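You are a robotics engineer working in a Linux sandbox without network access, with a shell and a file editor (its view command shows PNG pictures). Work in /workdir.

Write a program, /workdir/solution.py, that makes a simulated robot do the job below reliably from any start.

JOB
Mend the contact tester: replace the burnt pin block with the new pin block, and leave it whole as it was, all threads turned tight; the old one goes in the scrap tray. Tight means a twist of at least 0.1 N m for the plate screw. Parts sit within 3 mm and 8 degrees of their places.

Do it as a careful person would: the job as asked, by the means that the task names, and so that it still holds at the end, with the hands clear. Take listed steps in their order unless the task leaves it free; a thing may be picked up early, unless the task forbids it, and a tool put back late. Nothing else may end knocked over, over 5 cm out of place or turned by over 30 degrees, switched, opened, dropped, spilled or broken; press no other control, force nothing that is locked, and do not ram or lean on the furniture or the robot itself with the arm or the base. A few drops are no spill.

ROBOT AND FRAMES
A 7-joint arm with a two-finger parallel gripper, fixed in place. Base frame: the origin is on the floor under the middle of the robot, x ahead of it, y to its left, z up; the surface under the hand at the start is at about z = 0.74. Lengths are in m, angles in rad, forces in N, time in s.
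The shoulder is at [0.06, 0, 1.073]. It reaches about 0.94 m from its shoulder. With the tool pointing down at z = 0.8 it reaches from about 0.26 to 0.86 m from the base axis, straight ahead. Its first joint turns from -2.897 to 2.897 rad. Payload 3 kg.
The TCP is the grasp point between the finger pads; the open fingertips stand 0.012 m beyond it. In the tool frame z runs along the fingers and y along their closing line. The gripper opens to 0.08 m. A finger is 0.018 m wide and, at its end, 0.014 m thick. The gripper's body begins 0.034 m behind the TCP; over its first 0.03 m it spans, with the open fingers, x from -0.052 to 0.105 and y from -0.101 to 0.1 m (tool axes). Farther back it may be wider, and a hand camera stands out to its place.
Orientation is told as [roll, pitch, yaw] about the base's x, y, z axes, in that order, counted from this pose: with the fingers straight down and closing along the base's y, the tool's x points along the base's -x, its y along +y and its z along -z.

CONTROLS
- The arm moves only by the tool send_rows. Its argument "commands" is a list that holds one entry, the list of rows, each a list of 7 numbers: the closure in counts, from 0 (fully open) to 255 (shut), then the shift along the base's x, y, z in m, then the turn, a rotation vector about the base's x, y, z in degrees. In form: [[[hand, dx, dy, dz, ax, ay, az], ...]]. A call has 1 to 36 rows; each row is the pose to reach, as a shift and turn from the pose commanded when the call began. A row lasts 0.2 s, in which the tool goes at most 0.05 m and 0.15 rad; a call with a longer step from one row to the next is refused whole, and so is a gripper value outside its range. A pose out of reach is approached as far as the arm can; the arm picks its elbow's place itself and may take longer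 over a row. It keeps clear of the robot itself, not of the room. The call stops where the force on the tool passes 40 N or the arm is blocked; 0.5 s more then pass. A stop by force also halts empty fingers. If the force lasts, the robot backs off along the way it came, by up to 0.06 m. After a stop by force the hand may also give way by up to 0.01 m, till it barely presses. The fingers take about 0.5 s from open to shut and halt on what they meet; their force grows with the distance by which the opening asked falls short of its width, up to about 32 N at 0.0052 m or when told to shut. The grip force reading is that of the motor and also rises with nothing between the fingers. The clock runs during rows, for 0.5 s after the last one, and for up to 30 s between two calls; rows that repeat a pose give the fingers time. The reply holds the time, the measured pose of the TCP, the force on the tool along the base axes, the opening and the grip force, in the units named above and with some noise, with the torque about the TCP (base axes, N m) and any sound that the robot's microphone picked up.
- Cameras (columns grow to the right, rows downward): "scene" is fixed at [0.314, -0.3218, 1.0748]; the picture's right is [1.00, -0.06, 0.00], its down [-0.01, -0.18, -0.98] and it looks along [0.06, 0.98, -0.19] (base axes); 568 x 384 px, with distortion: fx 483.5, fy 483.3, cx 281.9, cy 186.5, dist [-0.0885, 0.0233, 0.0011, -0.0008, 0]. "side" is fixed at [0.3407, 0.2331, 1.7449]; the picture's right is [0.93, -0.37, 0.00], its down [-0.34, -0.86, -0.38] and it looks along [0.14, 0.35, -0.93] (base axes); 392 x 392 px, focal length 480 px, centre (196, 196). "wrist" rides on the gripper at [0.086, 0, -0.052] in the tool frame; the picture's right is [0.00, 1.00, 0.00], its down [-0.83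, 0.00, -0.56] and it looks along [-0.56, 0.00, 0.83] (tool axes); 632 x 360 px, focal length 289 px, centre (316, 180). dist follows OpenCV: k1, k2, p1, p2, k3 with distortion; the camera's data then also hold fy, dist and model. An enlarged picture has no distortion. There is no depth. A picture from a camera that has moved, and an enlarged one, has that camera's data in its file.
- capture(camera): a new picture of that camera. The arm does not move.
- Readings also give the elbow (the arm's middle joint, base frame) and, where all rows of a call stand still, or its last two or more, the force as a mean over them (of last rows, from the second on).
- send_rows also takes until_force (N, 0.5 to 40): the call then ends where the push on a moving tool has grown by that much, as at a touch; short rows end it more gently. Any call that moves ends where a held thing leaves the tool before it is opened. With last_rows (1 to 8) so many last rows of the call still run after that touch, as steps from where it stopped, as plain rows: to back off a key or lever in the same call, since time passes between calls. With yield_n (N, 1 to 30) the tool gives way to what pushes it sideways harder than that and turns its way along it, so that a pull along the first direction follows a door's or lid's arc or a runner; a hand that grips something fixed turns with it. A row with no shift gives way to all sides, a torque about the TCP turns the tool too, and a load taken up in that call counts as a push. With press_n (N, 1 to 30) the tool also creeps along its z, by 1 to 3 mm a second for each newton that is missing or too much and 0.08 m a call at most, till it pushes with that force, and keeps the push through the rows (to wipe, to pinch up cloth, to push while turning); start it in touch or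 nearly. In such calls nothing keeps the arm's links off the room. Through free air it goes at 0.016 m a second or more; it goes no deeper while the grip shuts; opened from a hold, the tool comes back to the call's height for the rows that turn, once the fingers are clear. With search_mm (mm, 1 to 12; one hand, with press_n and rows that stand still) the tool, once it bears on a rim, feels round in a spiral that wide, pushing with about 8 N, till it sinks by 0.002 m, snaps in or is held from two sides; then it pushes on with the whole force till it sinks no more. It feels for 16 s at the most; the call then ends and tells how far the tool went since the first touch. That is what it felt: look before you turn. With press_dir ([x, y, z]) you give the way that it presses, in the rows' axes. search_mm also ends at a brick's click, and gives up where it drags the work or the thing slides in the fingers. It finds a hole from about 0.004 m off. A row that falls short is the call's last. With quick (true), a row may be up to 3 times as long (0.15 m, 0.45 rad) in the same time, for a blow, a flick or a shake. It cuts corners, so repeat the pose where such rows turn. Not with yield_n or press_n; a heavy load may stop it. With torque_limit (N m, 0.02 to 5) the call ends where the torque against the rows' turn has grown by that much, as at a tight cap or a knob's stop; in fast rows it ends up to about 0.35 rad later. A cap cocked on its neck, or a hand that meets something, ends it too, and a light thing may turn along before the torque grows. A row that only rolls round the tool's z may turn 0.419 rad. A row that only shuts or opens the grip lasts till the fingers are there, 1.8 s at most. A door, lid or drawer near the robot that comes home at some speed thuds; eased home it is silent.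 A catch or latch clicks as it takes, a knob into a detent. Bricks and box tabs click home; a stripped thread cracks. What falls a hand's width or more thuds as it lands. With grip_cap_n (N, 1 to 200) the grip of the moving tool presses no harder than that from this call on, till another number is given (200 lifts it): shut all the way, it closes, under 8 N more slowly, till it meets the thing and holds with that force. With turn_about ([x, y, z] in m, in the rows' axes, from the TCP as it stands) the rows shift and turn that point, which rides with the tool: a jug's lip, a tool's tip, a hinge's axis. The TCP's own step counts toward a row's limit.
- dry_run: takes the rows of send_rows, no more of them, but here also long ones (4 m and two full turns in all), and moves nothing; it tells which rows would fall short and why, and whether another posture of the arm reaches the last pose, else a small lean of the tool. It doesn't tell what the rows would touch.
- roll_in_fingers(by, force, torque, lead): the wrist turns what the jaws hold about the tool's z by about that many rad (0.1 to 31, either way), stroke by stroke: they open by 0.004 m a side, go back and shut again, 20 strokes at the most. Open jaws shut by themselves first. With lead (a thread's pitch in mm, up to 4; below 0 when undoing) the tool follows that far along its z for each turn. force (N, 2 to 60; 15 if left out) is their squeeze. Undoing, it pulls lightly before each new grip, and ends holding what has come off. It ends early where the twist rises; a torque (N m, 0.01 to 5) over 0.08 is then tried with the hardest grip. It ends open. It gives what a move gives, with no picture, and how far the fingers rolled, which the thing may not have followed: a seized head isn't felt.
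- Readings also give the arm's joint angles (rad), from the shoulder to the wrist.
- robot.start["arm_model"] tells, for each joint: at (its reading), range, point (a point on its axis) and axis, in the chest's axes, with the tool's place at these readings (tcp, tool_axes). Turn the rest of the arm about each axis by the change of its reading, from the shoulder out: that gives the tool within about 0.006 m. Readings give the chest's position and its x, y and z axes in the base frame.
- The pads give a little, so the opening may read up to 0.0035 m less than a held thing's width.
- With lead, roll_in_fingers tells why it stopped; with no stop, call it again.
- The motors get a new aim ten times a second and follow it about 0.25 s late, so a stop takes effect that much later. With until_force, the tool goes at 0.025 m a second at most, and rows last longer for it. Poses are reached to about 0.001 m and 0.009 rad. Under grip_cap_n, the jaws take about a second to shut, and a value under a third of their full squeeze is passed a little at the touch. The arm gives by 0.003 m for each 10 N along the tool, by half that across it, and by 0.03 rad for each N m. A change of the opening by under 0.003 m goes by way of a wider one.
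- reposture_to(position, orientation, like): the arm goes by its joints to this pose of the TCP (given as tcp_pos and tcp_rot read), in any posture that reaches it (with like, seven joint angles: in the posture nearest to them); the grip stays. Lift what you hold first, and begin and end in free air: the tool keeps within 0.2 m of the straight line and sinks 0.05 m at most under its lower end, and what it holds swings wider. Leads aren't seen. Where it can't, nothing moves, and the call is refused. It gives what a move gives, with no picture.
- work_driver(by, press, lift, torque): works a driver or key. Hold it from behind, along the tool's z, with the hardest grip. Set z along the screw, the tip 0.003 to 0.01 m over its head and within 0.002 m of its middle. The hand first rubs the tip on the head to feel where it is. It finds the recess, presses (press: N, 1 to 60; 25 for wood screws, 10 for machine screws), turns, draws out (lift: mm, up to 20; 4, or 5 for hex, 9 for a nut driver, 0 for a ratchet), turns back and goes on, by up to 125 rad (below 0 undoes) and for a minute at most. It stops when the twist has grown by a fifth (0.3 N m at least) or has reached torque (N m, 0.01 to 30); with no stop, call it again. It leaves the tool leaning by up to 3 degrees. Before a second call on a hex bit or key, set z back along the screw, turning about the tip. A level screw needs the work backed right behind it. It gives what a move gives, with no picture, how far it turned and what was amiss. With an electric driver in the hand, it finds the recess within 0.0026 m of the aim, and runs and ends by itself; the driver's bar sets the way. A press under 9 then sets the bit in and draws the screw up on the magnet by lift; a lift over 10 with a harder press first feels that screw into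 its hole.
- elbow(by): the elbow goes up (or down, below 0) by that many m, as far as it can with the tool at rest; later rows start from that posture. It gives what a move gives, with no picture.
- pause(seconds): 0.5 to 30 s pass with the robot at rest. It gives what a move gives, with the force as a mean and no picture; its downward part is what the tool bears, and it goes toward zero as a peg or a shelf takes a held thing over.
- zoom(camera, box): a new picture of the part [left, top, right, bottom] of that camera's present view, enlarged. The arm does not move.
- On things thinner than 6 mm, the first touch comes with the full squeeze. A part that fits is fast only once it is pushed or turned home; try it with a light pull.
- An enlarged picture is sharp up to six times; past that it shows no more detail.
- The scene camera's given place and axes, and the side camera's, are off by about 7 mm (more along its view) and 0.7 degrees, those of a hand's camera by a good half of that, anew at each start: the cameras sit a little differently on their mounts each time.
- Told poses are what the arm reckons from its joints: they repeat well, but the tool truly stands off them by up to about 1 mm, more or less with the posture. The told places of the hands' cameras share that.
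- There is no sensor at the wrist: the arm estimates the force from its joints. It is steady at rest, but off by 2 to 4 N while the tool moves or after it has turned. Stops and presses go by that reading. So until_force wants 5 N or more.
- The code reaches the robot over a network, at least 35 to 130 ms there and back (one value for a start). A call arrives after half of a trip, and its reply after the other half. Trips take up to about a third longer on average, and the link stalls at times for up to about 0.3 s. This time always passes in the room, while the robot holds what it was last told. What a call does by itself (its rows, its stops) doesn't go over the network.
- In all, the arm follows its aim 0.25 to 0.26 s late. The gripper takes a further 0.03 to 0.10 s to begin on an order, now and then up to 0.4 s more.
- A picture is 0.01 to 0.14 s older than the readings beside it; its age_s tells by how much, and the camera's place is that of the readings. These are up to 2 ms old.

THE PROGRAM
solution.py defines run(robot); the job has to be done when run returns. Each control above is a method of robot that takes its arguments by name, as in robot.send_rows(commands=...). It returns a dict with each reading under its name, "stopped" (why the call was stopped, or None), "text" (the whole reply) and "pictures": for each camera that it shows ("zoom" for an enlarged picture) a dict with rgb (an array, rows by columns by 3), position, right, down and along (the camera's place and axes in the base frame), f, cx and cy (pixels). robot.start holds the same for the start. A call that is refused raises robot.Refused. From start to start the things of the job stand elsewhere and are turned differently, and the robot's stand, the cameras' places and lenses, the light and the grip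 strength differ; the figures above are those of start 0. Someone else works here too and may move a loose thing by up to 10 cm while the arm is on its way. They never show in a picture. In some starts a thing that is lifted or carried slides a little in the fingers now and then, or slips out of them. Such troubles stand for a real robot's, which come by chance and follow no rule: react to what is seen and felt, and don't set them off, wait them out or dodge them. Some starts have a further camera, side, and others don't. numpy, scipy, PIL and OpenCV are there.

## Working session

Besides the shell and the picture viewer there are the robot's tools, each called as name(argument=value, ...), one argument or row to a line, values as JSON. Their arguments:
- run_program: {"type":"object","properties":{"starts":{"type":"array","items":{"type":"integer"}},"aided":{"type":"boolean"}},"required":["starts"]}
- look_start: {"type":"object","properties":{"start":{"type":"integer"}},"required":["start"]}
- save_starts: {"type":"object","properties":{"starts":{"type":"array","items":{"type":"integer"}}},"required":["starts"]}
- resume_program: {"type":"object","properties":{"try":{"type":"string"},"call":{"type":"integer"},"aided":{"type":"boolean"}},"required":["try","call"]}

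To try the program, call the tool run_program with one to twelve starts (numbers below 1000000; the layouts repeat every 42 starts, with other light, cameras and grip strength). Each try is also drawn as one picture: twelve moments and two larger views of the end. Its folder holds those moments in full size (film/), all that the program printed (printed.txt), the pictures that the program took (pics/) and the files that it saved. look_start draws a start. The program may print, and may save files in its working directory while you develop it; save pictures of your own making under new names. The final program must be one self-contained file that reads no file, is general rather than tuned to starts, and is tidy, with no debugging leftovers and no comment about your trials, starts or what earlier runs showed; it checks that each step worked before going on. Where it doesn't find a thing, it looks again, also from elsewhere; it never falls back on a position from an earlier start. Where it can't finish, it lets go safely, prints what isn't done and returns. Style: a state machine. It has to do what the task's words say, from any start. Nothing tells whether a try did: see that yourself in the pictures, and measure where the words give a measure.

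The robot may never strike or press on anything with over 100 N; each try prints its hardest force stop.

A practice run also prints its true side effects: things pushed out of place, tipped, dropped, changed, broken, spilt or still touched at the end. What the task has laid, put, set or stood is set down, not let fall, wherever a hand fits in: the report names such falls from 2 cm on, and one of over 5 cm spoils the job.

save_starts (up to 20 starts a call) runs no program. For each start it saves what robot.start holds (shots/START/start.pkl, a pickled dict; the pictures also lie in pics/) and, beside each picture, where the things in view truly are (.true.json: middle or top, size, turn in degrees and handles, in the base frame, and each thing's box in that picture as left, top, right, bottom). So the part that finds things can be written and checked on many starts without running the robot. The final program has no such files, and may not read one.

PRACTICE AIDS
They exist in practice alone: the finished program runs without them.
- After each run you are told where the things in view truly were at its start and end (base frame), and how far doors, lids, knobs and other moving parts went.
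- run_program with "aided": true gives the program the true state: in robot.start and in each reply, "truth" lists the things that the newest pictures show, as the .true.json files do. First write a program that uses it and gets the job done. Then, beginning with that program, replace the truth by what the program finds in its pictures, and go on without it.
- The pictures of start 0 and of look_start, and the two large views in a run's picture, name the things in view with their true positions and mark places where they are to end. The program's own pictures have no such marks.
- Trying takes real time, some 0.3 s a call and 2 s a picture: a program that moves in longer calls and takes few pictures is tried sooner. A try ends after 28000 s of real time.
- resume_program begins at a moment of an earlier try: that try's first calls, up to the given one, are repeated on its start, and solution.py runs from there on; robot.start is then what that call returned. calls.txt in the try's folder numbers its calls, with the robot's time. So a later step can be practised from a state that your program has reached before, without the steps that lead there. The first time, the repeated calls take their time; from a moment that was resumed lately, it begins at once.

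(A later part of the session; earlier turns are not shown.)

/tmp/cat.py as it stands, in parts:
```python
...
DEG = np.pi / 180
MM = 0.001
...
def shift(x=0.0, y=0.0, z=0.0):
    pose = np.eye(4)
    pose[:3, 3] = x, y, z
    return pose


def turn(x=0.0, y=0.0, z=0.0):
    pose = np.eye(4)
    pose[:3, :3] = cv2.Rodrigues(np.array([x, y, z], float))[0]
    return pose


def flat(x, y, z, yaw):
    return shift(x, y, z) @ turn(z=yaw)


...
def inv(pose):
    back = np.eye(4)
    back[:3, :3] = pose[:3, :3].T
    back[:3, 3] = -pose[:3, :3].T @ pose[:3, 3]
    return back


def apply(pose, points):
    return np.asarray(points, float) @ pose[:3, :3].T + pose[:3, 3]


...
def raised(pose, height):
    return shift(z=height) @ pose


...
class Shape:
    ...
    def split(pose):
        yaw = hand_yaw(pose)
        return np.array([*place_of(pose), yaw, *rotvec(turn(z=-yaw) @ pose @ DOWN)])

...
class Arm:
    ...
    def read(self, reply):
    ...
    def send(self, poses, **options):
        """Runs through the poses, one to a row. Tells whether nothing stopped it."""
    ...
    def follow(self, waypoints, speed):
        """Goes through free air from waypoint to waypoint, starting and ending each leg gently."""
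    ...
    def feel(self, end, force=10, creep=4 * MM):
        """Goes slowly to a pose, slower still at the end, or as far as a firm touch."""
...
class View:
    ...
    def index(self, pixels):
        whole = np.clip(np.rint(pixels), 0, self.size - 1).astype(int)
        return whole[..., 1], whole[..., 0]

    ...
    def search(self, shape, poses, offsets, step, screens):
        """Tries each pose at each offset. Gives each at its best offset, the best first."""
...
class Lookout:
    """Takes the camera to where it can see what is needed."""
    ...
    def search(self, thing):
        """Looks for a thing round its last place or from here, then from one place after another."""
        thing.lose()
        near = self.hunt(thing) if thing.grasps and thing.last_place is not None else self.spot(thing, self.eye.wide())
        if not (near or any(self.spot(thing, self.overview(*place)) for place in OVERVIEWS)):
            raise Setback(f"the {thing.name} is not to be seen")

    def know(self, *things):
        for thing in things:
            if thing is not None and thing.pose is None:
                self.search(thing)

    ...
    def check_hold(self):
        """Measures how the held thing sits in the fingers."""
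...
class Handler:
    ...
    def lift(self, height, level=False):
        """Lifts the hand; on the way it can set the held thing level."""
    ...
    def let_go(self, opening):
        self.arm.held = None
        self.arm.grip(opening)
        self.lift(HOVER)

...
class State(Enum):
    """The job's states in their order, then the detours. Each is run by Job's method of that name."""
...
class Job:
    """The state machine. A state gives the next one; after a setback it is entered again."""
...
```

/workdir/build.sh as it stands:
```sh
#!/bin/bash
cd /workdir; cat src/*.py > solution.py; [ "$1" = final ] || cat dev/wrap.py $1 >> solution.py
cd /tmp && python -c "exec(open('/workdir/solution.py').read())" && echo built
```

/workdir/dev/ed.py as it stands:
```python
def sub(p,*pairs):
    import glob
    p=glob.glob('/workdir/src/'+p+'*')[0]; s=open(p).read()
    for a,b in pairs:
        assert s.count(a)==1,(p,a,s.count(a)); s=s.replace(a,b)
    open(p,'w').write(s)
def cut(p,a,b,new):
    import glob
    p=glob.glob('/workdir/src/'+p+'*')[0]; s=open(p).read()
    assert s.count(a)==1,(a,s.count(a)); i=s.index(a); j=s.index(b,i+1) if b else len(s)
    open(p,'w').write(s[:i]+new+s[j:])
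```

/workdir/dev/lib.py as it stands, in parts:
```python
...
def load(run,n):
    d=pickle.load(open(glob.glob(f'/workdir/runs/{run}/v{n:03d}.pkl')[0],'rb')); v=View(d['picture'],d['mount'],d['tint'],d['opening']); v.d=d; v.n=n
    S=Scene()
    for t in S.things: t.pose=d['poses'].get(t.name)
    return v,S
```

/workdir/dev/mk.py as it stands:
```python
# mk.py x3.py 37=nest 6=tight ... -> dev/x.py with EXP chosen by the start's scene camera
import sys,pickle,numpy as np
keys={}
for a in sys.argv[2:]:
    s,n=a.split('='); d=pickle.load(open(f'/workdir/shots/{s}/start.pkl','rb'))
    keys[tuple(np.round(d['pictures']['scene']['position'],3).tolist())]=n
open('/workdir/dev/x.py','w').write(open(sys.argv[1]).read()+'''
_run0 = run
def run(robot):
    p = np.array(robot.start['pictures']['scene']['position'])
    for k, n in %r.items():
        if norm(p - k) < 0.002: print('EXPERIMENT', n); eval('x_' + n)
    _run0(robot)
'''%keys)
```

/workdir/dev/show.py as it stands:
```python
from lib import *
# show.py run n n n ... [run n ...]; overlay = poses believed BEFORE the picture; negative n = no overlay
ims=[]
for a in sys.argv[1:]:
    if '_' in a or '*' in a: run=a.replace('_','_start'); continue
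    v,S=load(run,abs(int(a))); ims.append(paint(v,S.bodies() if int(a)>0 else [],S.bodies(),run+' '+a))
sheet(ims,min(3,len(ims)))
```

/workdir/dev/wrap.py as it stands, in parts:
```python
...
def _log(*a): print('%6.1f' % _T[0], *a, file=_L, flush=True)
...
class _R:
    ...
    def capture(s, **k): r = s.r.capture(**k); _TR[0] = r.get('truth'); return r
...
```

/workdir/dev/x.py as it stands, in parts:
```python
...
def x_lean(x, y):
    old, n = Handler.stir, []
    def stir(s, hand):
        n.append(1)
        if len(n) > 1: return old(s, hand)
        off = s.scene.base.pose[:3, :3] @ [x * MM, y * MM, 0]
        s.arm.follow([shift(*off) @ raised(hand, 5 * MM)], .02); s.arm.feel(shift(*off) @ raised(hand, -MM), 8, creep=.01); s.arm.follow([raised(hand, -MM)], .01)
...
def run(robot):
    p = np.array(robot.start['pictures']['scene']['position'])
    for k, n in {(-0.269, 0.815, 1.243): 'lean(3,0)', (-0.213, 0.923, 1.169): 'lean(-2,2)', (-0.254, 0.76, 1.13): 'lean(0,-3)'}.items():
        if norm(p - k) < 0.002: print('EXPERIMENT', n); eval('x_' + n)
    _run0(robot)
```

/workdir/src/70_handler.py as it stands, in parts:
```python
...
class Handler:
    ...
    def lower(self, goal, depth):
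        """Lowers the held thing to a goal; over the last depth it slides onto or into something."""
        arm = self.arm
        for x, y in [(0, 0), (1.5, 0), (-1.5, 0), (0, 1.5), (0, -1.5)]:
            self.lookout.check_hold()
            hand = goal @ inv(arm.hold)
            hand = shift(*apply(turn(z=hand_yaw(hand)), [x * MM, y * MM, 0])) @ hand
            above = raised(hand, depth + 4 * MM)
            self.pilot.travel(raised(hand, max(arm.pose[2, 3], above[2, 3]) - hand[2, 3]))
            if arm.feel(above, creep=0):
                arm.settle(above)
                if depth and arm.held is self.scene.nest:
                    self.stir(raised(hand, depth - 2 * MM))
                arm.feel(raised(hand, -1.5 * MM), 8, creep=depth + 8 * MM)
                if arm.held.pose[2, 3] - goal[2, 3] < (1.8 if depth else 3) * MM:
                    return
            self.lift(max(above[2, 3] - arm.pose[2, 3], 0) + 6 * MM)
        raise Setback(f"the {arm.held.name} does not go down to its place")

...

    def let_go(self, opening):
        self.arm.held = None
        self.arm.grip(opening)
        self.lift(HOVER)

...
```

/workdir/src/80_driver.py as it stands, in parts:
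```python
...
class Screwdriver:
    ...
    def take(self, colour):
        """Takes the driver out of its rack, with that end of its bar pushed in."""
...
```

```bash
cd /workdir; grep -l -i "crack" runs/02*/log.txt; ./L 025_37 | head -40 | tail -28; ./M 025_63 655 790 | grep -v PIC | cut -c1-120
```

```text
 2.5 FIT 1 tester 0.76 [512.8 436.3 737.9] y-45.3 l[0. 0.]
 2.5 FIT 1 tester 0.76 [512.8 436.3 737.9] y-45.3 l[0. 0.]
 2.5 FIT 1 tester 0.22 [580.4 454.7 743.1] y-45.1 l[0. 0.]
 2.5 FIND_TESTER => STATE MAP_TABLE cpu1.3
 7.2 FIT 3 rack 0.69 [201.3 68.4 4.2] y0.5 l[0. 0.]
 7.2 FIT 3 rack 0.20 [ 98.9 -28.6 4.2] y178.4 l[0. 0.]
 7.2 FIT 3 scrap tray 0.67 [198.5 -62.3 4.2] y175.8 l[0. 0.]
 7.2 FIT 3 leaflet 0.48 [-76.8 93.2 5.2] y-0.2 l[60.5 -0.2]
 7.2 FIT 3 leaflet 0.13 [-60.2 69.1 5.2] y-112.0 l[-22.7 -56.1]
 7.2 FIT 3 screw stand 0.64 [-193.9 28.5 4.2] y-179.5 l[0. 0.]
 7.2 FIT 3 screw stand 0.37 [129.8 122. 4.2] y72.8 l[0. 0.]
 7.2 FIT 3 screw stand 0.64 [-193.9 28.5 4.2] y-179.5 l[0. 0.]
 7.2 FIT 3 screw stand 0.17 [ -56.4 -162.3 4.2] y134.2 l[0. 0.]
 7.2 FIT 3 screw stand 0.46 [124.4 104.7 4.2] y72.8 l[0. 0.]
 7.2 MAP_TABLE => STATE CALIBRATE cpu5.0
 34.1 FIT 9 plate screw 0.42 [73.7 0.7 91. ] y0.0 l[0. 0.]
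 36.7 FIT 10 plate screw 0.18 [73.2 1.2 87.5] y0.0 l[0. 0.]
 38.9 FIT 11 plate screw 0.09 [73.6 0.5 91.7] y0.0 l[0. 0.]
 38.9 SETBACK a plate screw is not to be seen
 61.5 FIT 17 plate screw 0.33 [73.7 0.5 91. ] y0.0 l[0. 0.]
 64.1 FIT 18 plate screw 0.18 [73.2 1. 87.8] y0.0 l[0. 0.]
 66.3 FIT 19 plate screw 0.00 None
 66.3 SETBACK a plate screw is not to be seen
 83.8 SETBACK the pictures of the tester do not agree
 106.1 SETBACK the pictures of the tester do not agree
 130.3 SETBACK the pictures of the tester do not agree
 155.6 SETBACK the pictures of the tester do not agree
 656.0 [ -6.1 -190.2 16.7] y179.8 l[0.1 0.1] F [ 0.4 -0.9 -1.5] T0.13 o57.8 
 656.0 > [ -6.1 -190. 73.8] y180.0 l[-0. -0.] 13 {'uf': 12} gap51
 659.2 [ -5.7 -189.7 73.8] y179.8 l[0.1 0.1] F [ 0. 0.5 -1. ] T-0.13 o57.8 
 659.2 > [ -6.1 0. 152. ] y180.0 l[-0. -0.] 13 gap51
 662.5 [ -6.2 0.5 151.4] y179.8 l[0.1 0.1] F [-1.5 -0.9 -2.3] T-0.21 o57.8 
 662.5 FIT 74 nest plate 0.73 [ -0.1 0.6 137.6] y-0.0 l[-0. 0.2]
 662.5 HOLD nest plate [-0.2 -0. -0.1] [-0.1 -0.1 -0.1] origin [-0.2 -0. -0. ]
 662.5 > [ -5.9 -0. 106. ] y179.9 l[ 0.1 -0.2] 17 {'uf': 10} gap51
 667.0 [ -5.4 0.5 105.7] y179.8 l[ 0.1 -0. ] F [-0.3 1.4 -1.3] T0.16 o57.8 
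 667.0 > [ -5.9 -0. 100. ] y179.9 l[ 0.1 -0.2] 9 {'uf': 8} gap51
 669.4 [ -6.1 0.4 100.7] y179.8 l[ 0.1 -0. ] F [ 0.6 -0.3 -0.8] T0.07 o57.8 
 669.4 > [ -5.9 -0. 100. ] y179.9 l[ 0.1 -0.2] 24 {'uf': 12} gap51
 674.8 [ -6.4 -0.1 100.4] y179.8 l[ 0.1 -0. ] F [-0.7 0.5 -1.7] T-0.16 o57.8 
 674.8 > [-5.9 -0. 90.5] y179.9 l[ 0.1 -0.2] 14 {'uf': 8} gap51
 678.2 [-5.7 -0.1 92.4] y179.8 l[ 0.2 -0.4] F [-1.2 0.4 1.9] T0.05 o57.8 
 678.2 LOWER ('nest plate', '[ 0.3 -0. 78.5] y-0.0 l[ 0.1 -0.3]')
 678.2 > [-5.7 -0.1 92.4] y179.8 l[ 0.2 -0.4] 2 gap72
 679.4 [-5.6 -0.3 90.4] y179.8 l[ 0.1 -0.3] F [0.6 1.8 1.3] T0.10 o71.8 
 679.4 > [-5.6 -0.3 93.4] y179.8 l[ 0.1 -0.3] 5 {'uf': 12} gap72
 681.0 [-5.6 -0.3 92.9] y179.8 l[ 0.1 -0.3] F [-0.2 0.3 -0.5] T-0.12 o71.8 
 681.0 > [ -5.6 -0.3 150.4] y179.8 l[ 0.1 -0.3] 13 {'uf': 12} gap72
 684.2 [ -5.6 -0. 150.2] y179.8 l[ 0.1 -0.3] F [-1.1 -0.9 -0.9] T0.01 o71.8 
 684.2 FIT 75 nest plate 0.72 [ 0.3 -0. 78. ] y-0.2 l[0. 0.]
 684.2 PUT_TOGETHER => STATE CHECK_SCREWS cpu1.3
 684.2 > [ 80.5 -70.6 170.8] y90.0 l[-19.2 0. ] 16 gap72
 688.3 [ 80.8 -70.4 170.8] y90.3 l[-19.1 -0.1] F [ 0.4 0.1 -2.1] T0.20 o71.8 
 688.3 > [ 80.6 -70.6 170.8] y90.1 l[-19.2 -0. ] 2 gap80
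 689.3 [ 80.8 -70.4 171. ] y90.4 l[-19.1 -0. ] F [ 0.1 0.3 -2.1] T0.20 o79.8 
 689.3 FIT 76 plate screw 0.56 [68.4 1.1 91. ] y0.0 l[0. 0.]
 689.3 > [ 72. -32.4 171.5] y90.0 l[25.8 -0. ] 9 gap80
 691.9 [ 71.8 -32.5 171.9] y89.9 l[25.8 -0.1] F [-0.7 -0.6 -2.4] T0.08 o79.8 
 691.9 FIT 77 plate screw 0.40 [68.7 -2. 94.3] y0.0 l[0. 0.]
 691.9 SCREW_HEAD [68.7 -2. 94.3]
 691.9 TRUE head [-71.2 0. 88.1] t0 y153.0 [71. -2.2 90.1] t20 y155.0
 691.9 > [-42. -82.2 170.8] y90.0 l[-19.2 0. ] 9 gap80
 694.7 [-42.2 -82.7 170.8] y90.4 l[-19.1 -0.2] F [ 0.7 0.1 -2.2] T0.12 o79.8 
 694.7 FIT 78 plate screw 0.70 [-72.8 3.2 91. ] y0.0 l[0. 0.]
 694.7 > [-72. -32.4 171.5] y90.0 l[25.8 -0. ] 9 gap80
 697.3 [-71.9 -32. 171.4] y90.0 l[25.6 0.2] F [-0.2 -0.7 -2.3] T0.17 o79.8 
 697.3 FIT 79 plate screw 0.79 [-72. 0.6 93.5] y0.0 l[0. 0.]
 697.3 SCREW_HEAD [-72. 0.6 93.5]
 697.3 TRUE head [-71.2 0. 88.1] t0 y153.0 [71. -2.2 90.1] t20 y155.0
 697.3 CHECK_SCREWS => STATE PUT_TOGETHER
 697.3 CHOOSE_GRASP (array([-6. , 0. , 13.5]), (179.0), (0.0), (0.058, 0.07200000000000001))
 697.3 > [ -5.7 -0. 151.5] y179.8 l[0. 0.] 16 gap72
 701.3 [ -6.2 -0.7 151.5] y179.7 l[-0.1 0.2] F [-0.3 -1.7 -0.4] T0.01 o71.8 
 701.3 FIT 80 nest plate 0.69 [ 0.3 -0.3 78. ] y-0.2 l[0. 0.]
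 701.3 > [-5.7 -0.3 91.5] y179.8 l[0. 0.] 24 {'uf': 10} gap72
 707.0 [-5. -0.6 91.6] y179.6 l[-0.1 0.2] F [0.7 0.1 0.9] T0.31 o71.8 
 707.0 > [-5.6 -0.4 91.5] y179.8 l[-0. 0.] 2 gap51
 708.1 [-5.8 0.1 91.7] y179.6 l[0. 0.1] F [ 0.4 0.7 -0.2] T0.18 o57.8 
 708.1 > [-5.6 -0.3 94.6] y179.7 l[-0. 0.1] 5 {'uf': 12} gap51
 709.8 [-6.1 -0.5 94. ] y179.6 l[-0.1 0.2] F [-0.2 -0.3 -1.7] T-0.04 o57.8 
 709.8 > [ -5.6 -0.3 151.6] y179.8 l[0. 0.1] 13 {'uf': 12} gap51
 711.2 [-5.7 -0.4 97.9] y179.7 l[0. 0.1] F [-0.1 -0.8 -1.6] T0.05 o57.8 TOUCH4
 711.2 > [ -5.6 -0.3 151.6] y179.8 l[0. 0.1] 12 {'uf': 12} gap51
 712.4 [-5.9 -0.9 97.9] y179.7 l[0. 0.2] F [-0.2 -0.6 -1.3] T-0.15 o57.8 TOUCH3
 712.4 SETBACK something holds the hand down
 712.4 > [ -5.9 -0.9 157.9] y179.7 l[0. 0.2] 14 {'uf': 12} gap51
 713.6 [-5.8 -0.7 97.6] y179.7 l[0. 0.2] F [-0.1 -0.7 -2.4] T0.07 o57.8 TOUCH3
 713.6 > [ -6.1 0. 151.7] y180.0 l[0. 0.1] 5 gap51
 715.1 [ -6.2 1.9 145.9] y180.0 l[1. 0.4] F [ 0.3 0.8 -1. ] T0.06 o53.6 stopped in row 5: the held thing left the tool; 
 715.1 SETBACK the hand did not arrive (stopped in row 5: the held thing left the tool; the commanded pose is now the me
 715.1 > [ -6.1 0. 151.7] y180.0 l[0. 0.1] 3 gap51
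 716.8 [ -4.9 0.4 150.9] y180.0 l[-0.2 -0.1] F [-0.3 0.6 -0.9] T0.07 o50.9 
 716.8 > [ -4.9 0.4 150.9] y180.0 l[-0.2 -0.1] 2 gap58
 717.8 [ -4.9 0.4 150.9] y180.0 l[-0.2 -0.1] F [-0.5 0.6 -1. ] T0.08 o57.8 
 717.8 SETBACK the nest plate is no longer in the fingers
 717.8 > [-42.1 -35.9 250. ] y40.0 l[-1.4 1.7] 23 gap58
 723.0 [-41.6 -36.1 250.1] y40.2 l[-1.3 1.5] F [ 1.2 0.2 -2.4] T0.07 o57.8 
 723.0 > [-41.9 -36. 250. ] y40.0 l[-1.4 1.6] 2 gap80
 724.2 [-42.7 -36.3 250.3] y40.3 l[-1.3 1.5] F [ 1.7 1.2 -4.1] T0.18 o79.8 
 724.2 > [ 29.5 -48.5 250. ] y120.0 l[-1.9 -1.1] 14 gap80
 727.7 [ 29.2 -48.7 250.3] y120.2 l[-1.7 -0.8] F [ 0.7 1.3 -1.6] T0.17 o79.8 
 727.7 > [ 53.4 -1.2 250. ] y-150.0 l[ 1.1 -1.9] 16 gap80
 731.6 [ 52.8 -1.2 250.3] y-149.9 l[ 0.9 -2.1] F [ 1.3 -0.6 -1.8] T0.18 o79.8 
 731.6 RUN ('HUNT 0.76', '[-0.9 -0.5 77.8] y0.2 l[-0.1 0. ]') cpu8.6
 731.6 > [-23.2 -19.2 241.2] y40.0 l[-1.4 1.7] 27 gap80
 746.6 [-23.5 -19.1 240.5] y40.1 l[-1.7 1.7] F [ 2.8 1.1 -2.5] T0.06 o79.8 
 746.6 > [ 13.6 -25.7 241.2] y120.0 l[-1.9 -1.1] 14 gap80
 750.2 [ 13.9 -25. 241.5] y119.8 l[-2. -0.9] F [ 0. 0.9 -2.6] T-0.09 o79.8 
 750.2 > [ 26.4 -0.8 241.2] y-150.0 l[ 1.1 -1.9] 16 gap80
 754.1 [ 26.8 -0.9 241.6] y-149.9 l[ 0.9 -1.9] F [ 0.3 -0.4 -0.9] T0.06 o79.8 
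 754.1 RIGHT_WAY_ROUND ('0.76', '[-1. -0.5 77.8] y0.2 l[-0. 0.1]')
 754.1 CHOOSE_GRASP (array([-6. , 0. , 13.5]), (179.0), (0.0), (0.058, 0.07200000000000001))
 754.1 > [ -7. -0.5 151.3] y-179.8 l[-0. 0.1] 7 gap72
 756.9 [ -6.9 -0.2 151.4] y-179.9 l[-0.1 0. ] F [-0.2 -0.3 0.2] T0.04 o71.8 
 756.9 FIT 87 nest plate 0.69 [-1.2 -0.4 77.8] y0.2 l[-0. 0.1]
 756.9 > [-7.2 -0.5 91.3] y-179.8 l[-0. 0.1] 24 {'uf': 10} gap72
 762.7 [-7. -1. 91.5] y-179.7 l[-0.1 0. ] F [0.4 0.2 0.1] T-0.13 o71.8 
 762.7 > [-7.1 -0.6 91.4] y-179.8 l[-0. 0.] 2 gap51
 763.9 [-6.9 -1. 91.5] y-179.7 l[-0.1 0. ] F [-0.5 0.6 -0.4] T-0.12 o57.8 
 763.9 > [-7.1 -0.7 94.4] y-179.8 l[-0.1 0. ] 5 {'uf': 12} gap51
 765.5 [-7.2 -1. 93.4] y-179.7 l[-0.1 0. ] F [ 0.2 0. -1.9] T0.05 o57.8 
 765.5 > [ -7.1 -0.7 151.4] y-179.8 l[ 0. -0.] 13 {'uf': 12} gap51
 766.9 [-7.3 -1.2 97.2] y-179.7 l[-0.1 0. ] F [ 1.6 -0.5 0.4] T0.00 o57.8 TOUCH4
 766.9 > [ -7.1 -0.7 151.4] y-179.8 l[ 0. -0.] 12 {'uf': 12} gap51
 769.8 [ -7.3 -0.1 152.4] y-179.7 l[-0.1 0. ] F [-1.2 0.7 -4. ] T-0.02 o57.8 
 769.8 > [ -5.7 0. 151.7] y180.0 l[-0. -0.] 3 gap51
 771.1 [ -5.5 0.4 151.8] y179.8 l[-0.2 0.2] F [-0.3 0.4 -3.5] T-0.13 o57.8 
 771.1 FIT 88 nest plate 0.76 [ 0.7 0.5 138.4] y-0.3 l[-0.2 0.7]
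 771.1 HOLD nest plate [ 0.2 -0. -0.2] [-0. -0.6 0. ] origin [ 0. -0. -0.2]
 771.1 > [ -5.9 -0. 152. ] y-180.0 l[ 0. -0.6] 3 gap51
 772.9 [ -6. 0.3 152.1] y179.7 l[ 0. -0.5] F [ 0.2 0.3 -3.6] T-0.03 o57.8 
 772.9 > [ -5.9 -0. 105.5] y-180.0 l[ 0. -0.6] 17 {'uf': 10} gap51
 776.8 [ -5.7 0.9 105.4] y-179.8 l[ 0.1 -0.5] F [-1. 0.3 -0.4] T0.12 o57.8 
 776.8 > [ -5.9 -0. 105.5] y-180.0 l[ 0. -0.6] 3 gap51
 778.0 [ -5.6 1. 105.7] y-179.8 l[ 0.1 -0.5] F [-0.6 0.5 -0.1] T0.11 o57.8 
 778.0 > [ -5.9 -0. 105.5] y-180.0 l[ 0. -0.6] 3 gap51
 779.2 [ -6.2 -0.2 105.6] y-179.8 l[ 0.1 -0.5] F [-1. 0.6 -0.9] T0.17 o57.8 
 779.2 > [-5.9 -0. 99.5] y-180.0 l[ 0. -0.6] 9 {'uf': 8} gap51
 781.6 [-5.9 -0.2 99.5] y-179.8 l[ 0.1 -0.5] F [ 0.2 0.1 -0.8] T-0.11 o57.8 
 781.6 > [-5.9 -0. 99.5] y-180.0 l[ 0. -0.6] 24 {'uf': 12} gap51
 787.0 [-5.8 0.4 99.8] y179.8 l[ 0.1 -0.7] F [-0.4 -1.2 -2.3] T-0.12 o57.8 
 787.0 > [-5.9 -0. 90. ] y-180.0 l[ 0. -0.6] 14 {'uf': 8} gap51
```

```bash
cd /workdir/dev; cat > t30.py <<'E'
from lib import *
for r in sorted(glob.glob('/workdir/runs/02[45]_*')):
    o=[]
    for f in sorted(glob.glob(r+'/v*.pkl'))[20:]:
        d=pickle.load(open(f,'rb')); T=d['truth'] or []
        n=[t for t in T if t['name']=='nest plate']
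        if n and (d['held']=='nest plate' or n[0]['centre'][2]<.76 and d['picture']['position'][2]<.9):
            N=flat(*n[0]['centre'],n[0]['yaw']*DEG)
            s=' '.join('%s t%d'%(apply(inv(N),t['centre']).round(4)*1000,t['tilt']) for t in T if t['name']=='plate screw')
            if s and (d['held']=='nest plate' or ' t0' not in s): o.append(f[-7:-4]+('H ' if d['held']=='nest plate' else 'p ')+s)
    if o: print(r[-11:],' | '.join(o[-3:]).replace('  ',' '))
E
python t30.py; python show.py 025_37 -9 -10 -11 025_63 -74 -76 -77; cd ..; ./M 025_6 700 790 | grep -v "PIC\|>" | cut -c1-120 | grep -B12 -A2 SETBACK
```

```text
024_start10 061H [-71.4  0.7 -9. ] t0 [72.8 -0.7 -9. ] t0 | 097H [72.1 0. -9. ] t0
024_start18 035H [-72.1  0.  -9. ] t0 [72.1 0. -9. ] t0 | 072H [-72.8 -0.6 -8. ] t0 [72.1 -0.2 -8. ] t0
024_start37 021H [-72.1  0.  -8. ] t0 [72.1 0. -8. ] t0
024_start38 037H [-72.  0. -9.] t0 [72. 0. -8.] t0
/024_start5 035H [-71.4 -0.7 -8. ] t1 [72.1 0. -9. ] t1 | 072H [-72.8  0.7 -8. ] t0 [71.4 0.7 -8. ] t0
/024_start6 030H [-72.1 -1.4 -9. ] t0 [72.1 -1.4 -9. ] t0
025_start38 041H [-71.  0. -8.] t0 [73. 0. -8.] t0 | 084H [72. -1. -8.] t0
025_start53 037H [-72.1 -1.4 -9. ] t0 [71.4 -0.7 -9. ] t0 | 073H [-71.4 -0.7 -8. ] t0 [72.1 -1.4 -8. ] t0
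025_start54 052H [-72.1 -1.4 -8. ] t0 [72.1 0. -9. ] t0 | 084H [-71.4 -0.7 -9. ] t0 [72.8 0.7 -9. ] t0
025_start55 039H [-70.7  0.  -8. ] t0 [72.8 -0.7 -8. ] t0 | 070H [-70.7 -1.4 -8. ] t0 [72.8 -0.7 -8. ] t0
025_start56 045H [-71.4 -0.7 -9. ] t0 [72.1 0. -9. ] t0 | 085H [-71.4 -0.7 -8. ] t0 [72.1 0. -8. ] t0
025_start57 039H [-72.1 -1.4 -9. ] t0 [72.8 -0.7 -9. ] t0 | 077H [-72.1  0.  -8. ] t0 [72.1 -0. -8. ] t0
025_start59 037H [-72.1 -1.4 -9. ] t0 [72.1 0. -9. ] t0 | 079H [-72.1 -1.4 -8. ] t0 [72.1 0. -9. ] t0 | 086H [-72.8  0.7  5. ] t11 [ 70.  -0.7 -21. ] t11
/025_start6 085p [-87.  51.6 -8. ] t79 [ 66.5 -15.6  2. ] t79 | 086H [ -67.9 -97.6 -146. ] t79 [ 65.8 -16.3  2. ] t79 | 087H [ -67.2 -96.9 -103. ] t79 [ 65.1 -17.  1. ] t79
025_start61 041H [-71.4  0.5 -8. ] t0 [72.1 0.2 -8. ] t0 | 072H [-71.4 -0.5 -8. ] t0 [72.8 0.6 -9. ] t0 | 079H [-69.3  0. -23. ] t12 [70.7 0.  6. ] t12
025_start63 041H [-71.4  0.5 -9. ] t0 [72.8 -0.6 -8. ] t0 | 074H [-71.4 -0.7 -9. ] t0 [72.1 -0. -9. ] t0 | 088H [-71.4  0.7 -8. ] t1 [72.8 -0.7 -9. ] t1
/025_start8 039H [-71.4 -0.5 -8. ] t0 [72.8 0.6 -8. ] t0 | 081H [-72.1 -1.4 -8. ] t0 [72.1 0. -8. ] t0 | 088H [-72.8  0.7 -9. ] t0 [71.4 0.7 -8. ] t0
 702.6 [-72.7 0.1 138.2] y135.0 l[6.3 6.3] F [-0.1 -0.6 -1.5] T0.00 o33.7 
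 702.6 FIT 77 second spacer 0.93 [-72.5 -0.2 64. ] y0.0 l[0. 0.]
 702.6 CHOOSE_GRASP (array([-6. , 0. , 13.5]), (179.0), (0.0), (0.058, 0.07200000000000001))
 705.4 [ 14.6 -149. 73.5] y-179.9 l[-0.2 -0.1] F [-0.1 -0.1 -0.1] T0.03 o33.7 
 706.7 [ 14.3 -149. 73.4] y-179.9 l[-0.2 -0.1] F [-0.3 -0.1 0. ] T0.01 o71.7 
 706.7 FIT 78 nest plate 0.76 [ 19.9 -150. -0.4] y-0.0 l[0. 0.]
 712.5 [ 14.6 -149.9 13.4] y180.0 l[-0.1 -0.1] F [ 0.7 -0.3 1. ] T0.00 o71.7 
 714.4 [ 14.6 -149.9 13.4] y179.9 l[-0.1 -0.1] F [ 0.3 -0.6 2.2] T-0.01 o57.7 
 716.0 [ 14.3 -150.1 15.4] y180.0 l[-0.1 -0.1] F [-0.7 -0.4 -0.8] T-0.04 o57.7 
 720.0 [ 14.7 -149.6 73.5] y180.0 l[-0.1 -0.1] F [-0.2 0.5 -1.9] T0.02 o50.8 stopped in row 13: the held thing left the 
 721.3 [ 14.7 -149.6 73.4] y180.0 l[-0.1 -0.1] F [-0.2 0.7 -1.8] T0.01 o57.8 
 721.3 SETBACK the nest plate is no longer in the fingers
 726.6 [ -23.3 -186.1 249.4] y40.1 l[-1.5 1.9] F [-4. 2.6 -0.7] T0.15 o57.8 
 727.9 [ -23.5 -186.1 249.5] y40.1 l[-1.3 1.7] F [-4.3 2.3 -0.4] T0.19 o79.8 
```

View /workdir/pics/a.png

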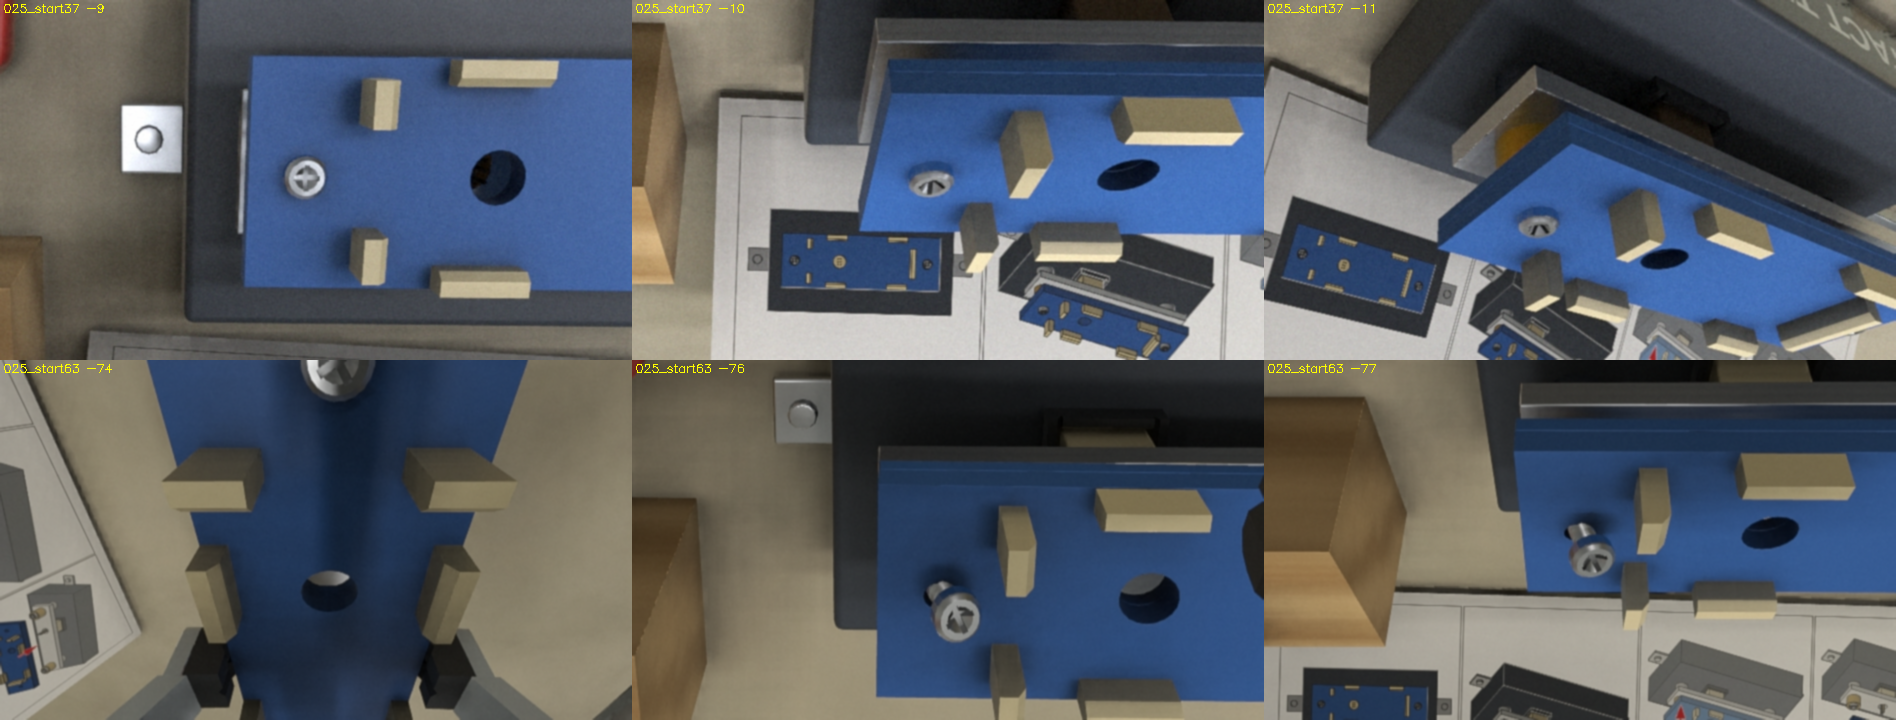

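```bash
cd /workdir; for s in 59 61; do ./L 025_$s 'TRUE head|SCREW_HEAD|CHECK_SCREWS|nest' | awk '$1>600' | grep -v FIT | head -14; done; ./M 025_53 480 640 | grep -v "PIC\|>" | grep -B32 -A8 SETBACK | cut -c1-120 | grep -E "keeper|TOUCH"
```

```text
 720.4 HOLD nest plate [-0.2 0. -0.1] [ 0. 0. -0.2] origin [-0.2 -0. -0.1]
 736.1 LOWER ('nest plate', '[-0.4 -0.4 78.4] y-0.2 l[-0. 0.3]')
 742.0 PUT_TOGETHER => STATE CHECK_SCREWS cpu1.1
 749.9 SCREW_HEAD [68. 4.6 94.1]
 749.9 TRUE head [-71.8 -1.1 86.7] t0 y-32.0 [71. 0.2 88.7] t25 y6.0
 755.1 SCREW_HEAD [-72.3 0.3 93.7]
 755.1 TRUE head [-71.8 -1.1 86.7] t0 y-32.0 [71. 0.2 88.7] t25 y6.0
 755.1 CHECK_SCREWS => STATE PUT_TOGETHER
 772.5 HOLD nest plate [1.2 0. 0.1] [ -0.1 -10.6 -0.1] origin [-1.3 0. 1. ]
 792.3 LOWER ('nest plate', '[-0.1 0.3 78.3] y0.1 l[-0.1 -0.6]')
 798.2 PUT_TOGETHER => STATE CHECK_SCREWS cpu1.1
 806.2 SCREW_HEAD [72.4 0.7 93.6]
 806.2 TRUE head [-71.8 -1.1 86.7] t0 y-27.0 [73.2 -0.5 86.7] t0 y9.0
 811.5 SCREW_HEAD [-71.9 0.4 93.8]
 645.3 HOLD nest plate [-0.2 0.1 0.4] [-0. -0.1 0.3] origin [-0.2 0.1 0.4]
 660.8 LOWER ('nest plate', '[ 0.5 0.2 78.4] y0.0 l[-0. 0.4]')
 667.5 PUT_TOGETHER => STATE CHECK_SCREWS cpu1.3
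 675.4 SCREW_HEAD [68.3 1.5 94.1]
 675.4 TRUE head [-73.6 0.6 88.3] t0 y9.0 [70. 0. 91.3] t21 y-64.0
 680.7 SCREW_HEAD [-72. 0.5 93.5]
 680.7 TRUE head [-73.6 0.6 88.3] t0 y9.0 [70. 0. 91.3] t21 y-64.0
 680.7 CHECK_SCREWS => STATE PUT_TOGETHER
 696.5 HOLD nest plate [-1.6 0.1 0.4] [ 0.1 11.7 0. ] origin [ 1. 0.1 -1.1]
 715.5 LOWER ('nest plate', '[ 0.4 -0.1 78.4] y-0.0 l[-0. -0.3]')
 721.3 PUT_TOGETHER => STATE CHECK_SCREWS cpu1.0
 729.1 SCREW_HEAD [72. 1.5 92.7]
 729.1 TRUE head [-73.6 0.6 88.3] t0 y-22.0 [70.7 0.7 88.3] t0 y-63.0
 734.4 SCREW_HEAD [-71.9 1.2 92.7]
 501.2 FIT 60 keeper plate 0.86 [ 0.1 0.5 91.3] y0.1 l[ 0. -0.1]
 501.2 HOLD keeper plate [ 0. 0. -0.] [0. 0.2 0.1] origin [ 0.1 0. -0. ]
 506.0 [-4.4 -0.5 94.4] y-179.9 l[-0.1 0.3] F [-0.8 0.2 0.9] T0.03 o39.5 TOUCH13
 507.9 [-4.4 -0.5 94.4] y-179.9 l[-0.1 0.3] F [0.7 0.1 0.8] T0.02 o39.5 TOUCH7
 510.7 FIT 61 keeper plate 0.85 [-0.5 -0.6 92. ] y0.0 l[ 0.1 -0.2]
 510.7 HOLD keeper plate [ 0.1 -0. -0.1] [ 0. -0. 0.] origin [ 0.1 -0. -0.1]
 519.9 [-1.5 -0.1 81.5] y-179.9 l[-0.1 0.3] F [-1.3 -0.4 1.7] T0.03 o39.5 TOUCH28
 522.1 [-1.5 -0.3 81.5] y-179.9 l[-0.1 0.3] F [-0.2 0.2 1. ] T0.06 o39.5 TOUCH8
 525.5 FIT 62 keeper plate 0.88 [ 1.3 -0.3 91.1] y0.2 l[ 0. -0.6]
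 525.5 HOLD keeper plate [-0.1 0. 0.1] [ 0. 0.1 -0. ] origin [-0.1 0. 0.1]
 531.9 [-3.6 -1.7 94.9] y179.7 l[0. 0.2] F [-0.7 0. 0.1] T0.14 o39.5 TOUCH15
 534.2 [-3.3 -1.8 94.9] y179.7 l[0.2 0.3] F [-0.4 0.1 -0.2] T-0.17 o39.5 TOUCH9
 537.0 FIT 63 keeper plate 0.85 [ 0.3 -1.8 92.2] y-0.4 l[-0. 0.1]
 537.0 HOLD keeper plate [ 0. -0. -0.2] [0. 0.2 0. ] origin [ 0.1 -0. -0.2]
 546.3 [-4. 1. 81.8] y-179.9 l[-0.2 0. ] F [-1.5 1.3 -0.3] T-0.07 o39.5 TOUCH28
 548.6 [-3.7 0.9 80.9] y179.9 l[0. 0.2] F [-0.5 -0.5 0. ] T-0.05 o39.5 TOUCH9
 550.8 [-3.6 1. 81. ] y179.9 l[-0.3 0.3] F [-0.3 -0.2 0.4] T0.00 o39.5 TOUCH8
 554.1 SETBACK the keeper plate does not go down to its place
 555.5 FIT 64 keeper plate 0.81 [ 1. 0.1 117. ] y-0.0 l[-0.1 -8.7]
 555.5 HOLD keeper plate [-1.3 -0. -0.1] [0. 8.4 0. ] origin [ 0.6 -0. -0.7]
 569.9 LOWER ('keeper plate', '[ 0.1 -0.1 56.1] y0.1 l[ 0.2 -0.1]')
```

```bash
cd /workdir; cat > dev/t31.py <<'E'
import glob,re,sys
for r in sorted(glob.glob('/workdir/runs/%s*/log.txt'%sys.argv[1])):
    L=open(r).read()
    if 'STATE PUT_TOGETHER' not in L: continue
    L=L[L.index('STATE PUT_TOGETHER'):].split('\n'); o=[];cur=None
    for l in L:
        if 'HOLD' in l and 'driver' not in l: cur=(cur or [l.split()[2][:3]])+['/']
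        elif cur and 'stopped' in l:
            p=re.search(r'\[(.*?)\] y(\S+)',l); x=p.group(1).split(); cur.append('%s,%s,%s'%tuple(x))
        elif cur and 'LOWER' in l:
            if cur.count('/')>1: o.append(' '.join(cur)+' ok'+re.search(r'\[.*?\]',l).group(0))
            cur=None
    if o: print(r.split('/')[-2],*o,sep='\n   ')
E
python dev/t31.py '02[345]' | cut -c1-420
```

```text
023_start22
   kee / -3.6,0.1,82.2 -3.6,0.1,82.2 / -4.2,0.1,82.8 -4.2,-0.,82.8 / -1.9,0.5,82.3 -1.9,0.1,82.4 / -3.1,-0.5,79.6 ok[ 0.  -0.4 57.6]
023_start39
   new / 23.5,-5.1,64. 23.3,-4.9,64.3 / 23.3,-4.,65.2 23.2,-3.8,65.4 / ok[23.3 -1.1 40.4]
024_start10
   fir / 71.9,-0.7,93.3 71.6,-0.5,93.5 / 71.2,1.8,95.6 71.2,1.8,95.6 / ok[72.2 -1.1 64.4]
025_start53
   kee / -3.2,-0.2,81.7 -3.3,-0.1,81.7 / -4.4,-0.5,94.4 -4.4,-0.5,94.4 / -1.5,-0.1,81.5 -1.5,-0.3,81.5 / -3.6,-1.7,94.9 -3.3,-1.8,94.9 / -4.,1.,81.8 -3.7,0.9,80.9 -3.6,1.,81. / ok[ 0.1 -0.1 56.1]
025_start54
   kee / -2.6,0.3,80.9 -2.6,0.4,80.9 / -4.8,0.1,80.5 ok[-1.5 -0.3 55.5]
025_start56
   kee / -3.,-0.,81.6 -3.,-0.,81.6 / -4.9,-0.5,81.7 -4.8,-0.2,80.6 ok[-1.3 -0.1 55.8]
025_start59
   kee / -3.7,0.3,80.8 -3.6,0.2,80.8 / -5.4,0.1,80.7 -5.4,0.2,80.7 / -2.9,0.4,93.4 -2.8,0.5,93.4 / -3.7,-1.5,93.6 -3.8,-1.3,92.9 -3.4,-0.9,81.5 -3.5,-0.8,81.5 / -5.4,1.8,93.9 -4.2,0.9,93.3 -4.3,0.8,93.3 / ok[ 0.   0.5 56.4]
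025_start6
   nes / -6.,0.1,95. -6.,-0.3,94.9 -5.9,-0.1,94.9 / -7.8,0.2,97.5 ok[-1.3 -0.7 78.3]
025_start63
   new / 23.7,-1.2,64.4 23.3,-1.2,64.5 / 23.3,2.3,65.7 23.8,1.6,65.7 / ok[23.8 -1.  41. ]
025_start8
   kee / -2.8,0.1,93.8 -2.8,-0.1,93.8 / -5.4,-0.3,80.5 -5.4,-0.4,80.5 / -1.9,-0.5,94.9 -1.9,-0.5,94.9 / -3.9,-1.4,86.8 -4.,-1.3,86.8 / -3.4,1.2,93.6 -3.3,1.2,93.6 -3.3,1.,93.6 / ok[-0.   0.3 55.9]
```

```bash
cd /workdir/dev; python - <<'E'
from ed import *
cut('70','    def stir(','    def let_go(','''    def wriggle(self, end, radius, step):
        """Goes down to a pose in small circles, which lead things into holes and past snags."""
        heights = np.arange(0, self.arm.pose[2, 3] - end[2, 3] + 0.5 * MM, step)[:0:-1]
        poses = [shift(*apply(turn(z=row * 60 * DEG), (radius, 0, height))) @ end for row, height in enumerate(heights)]
        return self.arm.send([*poses, end], until_force=15)

''')
sub('70',('''                if depth and arm.held is self.scene.nest:
                    self.stir(raised(hand, depth - 2 * MM))
''',''))
E
cat > x5.py <<'E'

def x_lead(seed):
    Job.find_new_block = lambda s: State.UNDO_SCREWS
    Lookout.screw_head = lambda s, side: np.array([0, 0, 6 * MM * (not _J[0].to_undo)])
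    def go(j):
        S, arm, H = j.scene, j.arm, j.handler; R = np.random.default_rng(seed)
        goal = S.base.pose @ S.seats[S.nest]
        H.take(S.nest, [(0, goal)])
        at = lambda x, y, z: goal @ shift(x * MM, y * MM, z * MM) @ inv(arm.hold)
        for k in range(7):
            arm.follow([at(0, 0, 25)], 0.03); j.lookout.check_hold()
            for off, r in product((0, 1.2), (0, .8, 1.5)):
                a = R.uniform(0, 7); x, y = off * np.cos(a), off * np.sin(a)
                arm.follow([at(x, y, 14)], 0.02)
                if r: arm.feel(at(x, y, 10.7), 8); H.wriggle(at(x, y, 8.2), r * MM, .12 * MM)
                arm.feel(at(x, y, 7.2), 8, creep=.01)
                j.robot.capture(camera='wrist'); T = _TR[0]
                n = [t for t in T if t['name'] == 'nest plate'][0]
                _log('TRIAL', off, r, *['%d,%d,%d' % (np.sign(apply(inv(goal), t['centre'])[0]), round((t['centre'][2] - n['centre'][2]) / MM), t['tilt']) for t in T if t['name'] == 'plate screw'])
                arm.feel(at(x, y, 14), 12, creep=0)
        H.lift(.04)
        return State.TAKE_APART
    Job.set_to_drive = go
    old = Job.take_apart
    def ta(j):
        S, arm, H = j.scene, j.arm, j.handler; R = np.random.default_rng(seed)
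        if j.to_remove[0] is not S.keeper: return old(j)
        goal = S.base.pose @ S.seats[S.keeper]
        j.lookout.know(S.keeper)
        if not arm.held: H.take(S.keeper, [(0, goal)])
        at = lambda x, y, z: goal @ shift(x * MM, y * MM, z * MM) @ inv(arm.hold)
        for k in range(10):
            j.lookout.check_hold()
            a = R.uniform(0, 7); x, y = .7 * np.cos(a), .7 * np.sin(a)
            arm.follow([at(x, y, 30)], 0.02); arm.feel(at(x, y, 2), 8, creep=.03); hs = [S.keeper.pose[2, 3] - goal[2, 3]]
            while hs[-1] > 4 * MM and len(hs) < 4:
                H.wriggle(at(x, y, 2), (.8, 1.5)[k % 2] * MM, .4 * MM); hs.append(S.keeper.pose[2, 3] - goal[2, 3])
            _log('KEEP', k % 2, np.array(hs) / MM)
            H.lift(36 * MM - hs[-1])
        return State.DONE
    Job.take_apart = ta
E
python mk.py x5.py 8='lead(1)' 5='lead(2)' 21='lead(3)' 17='lead(4)'; cd ..; ./build.sh dev/x.py
```

```text
built
```

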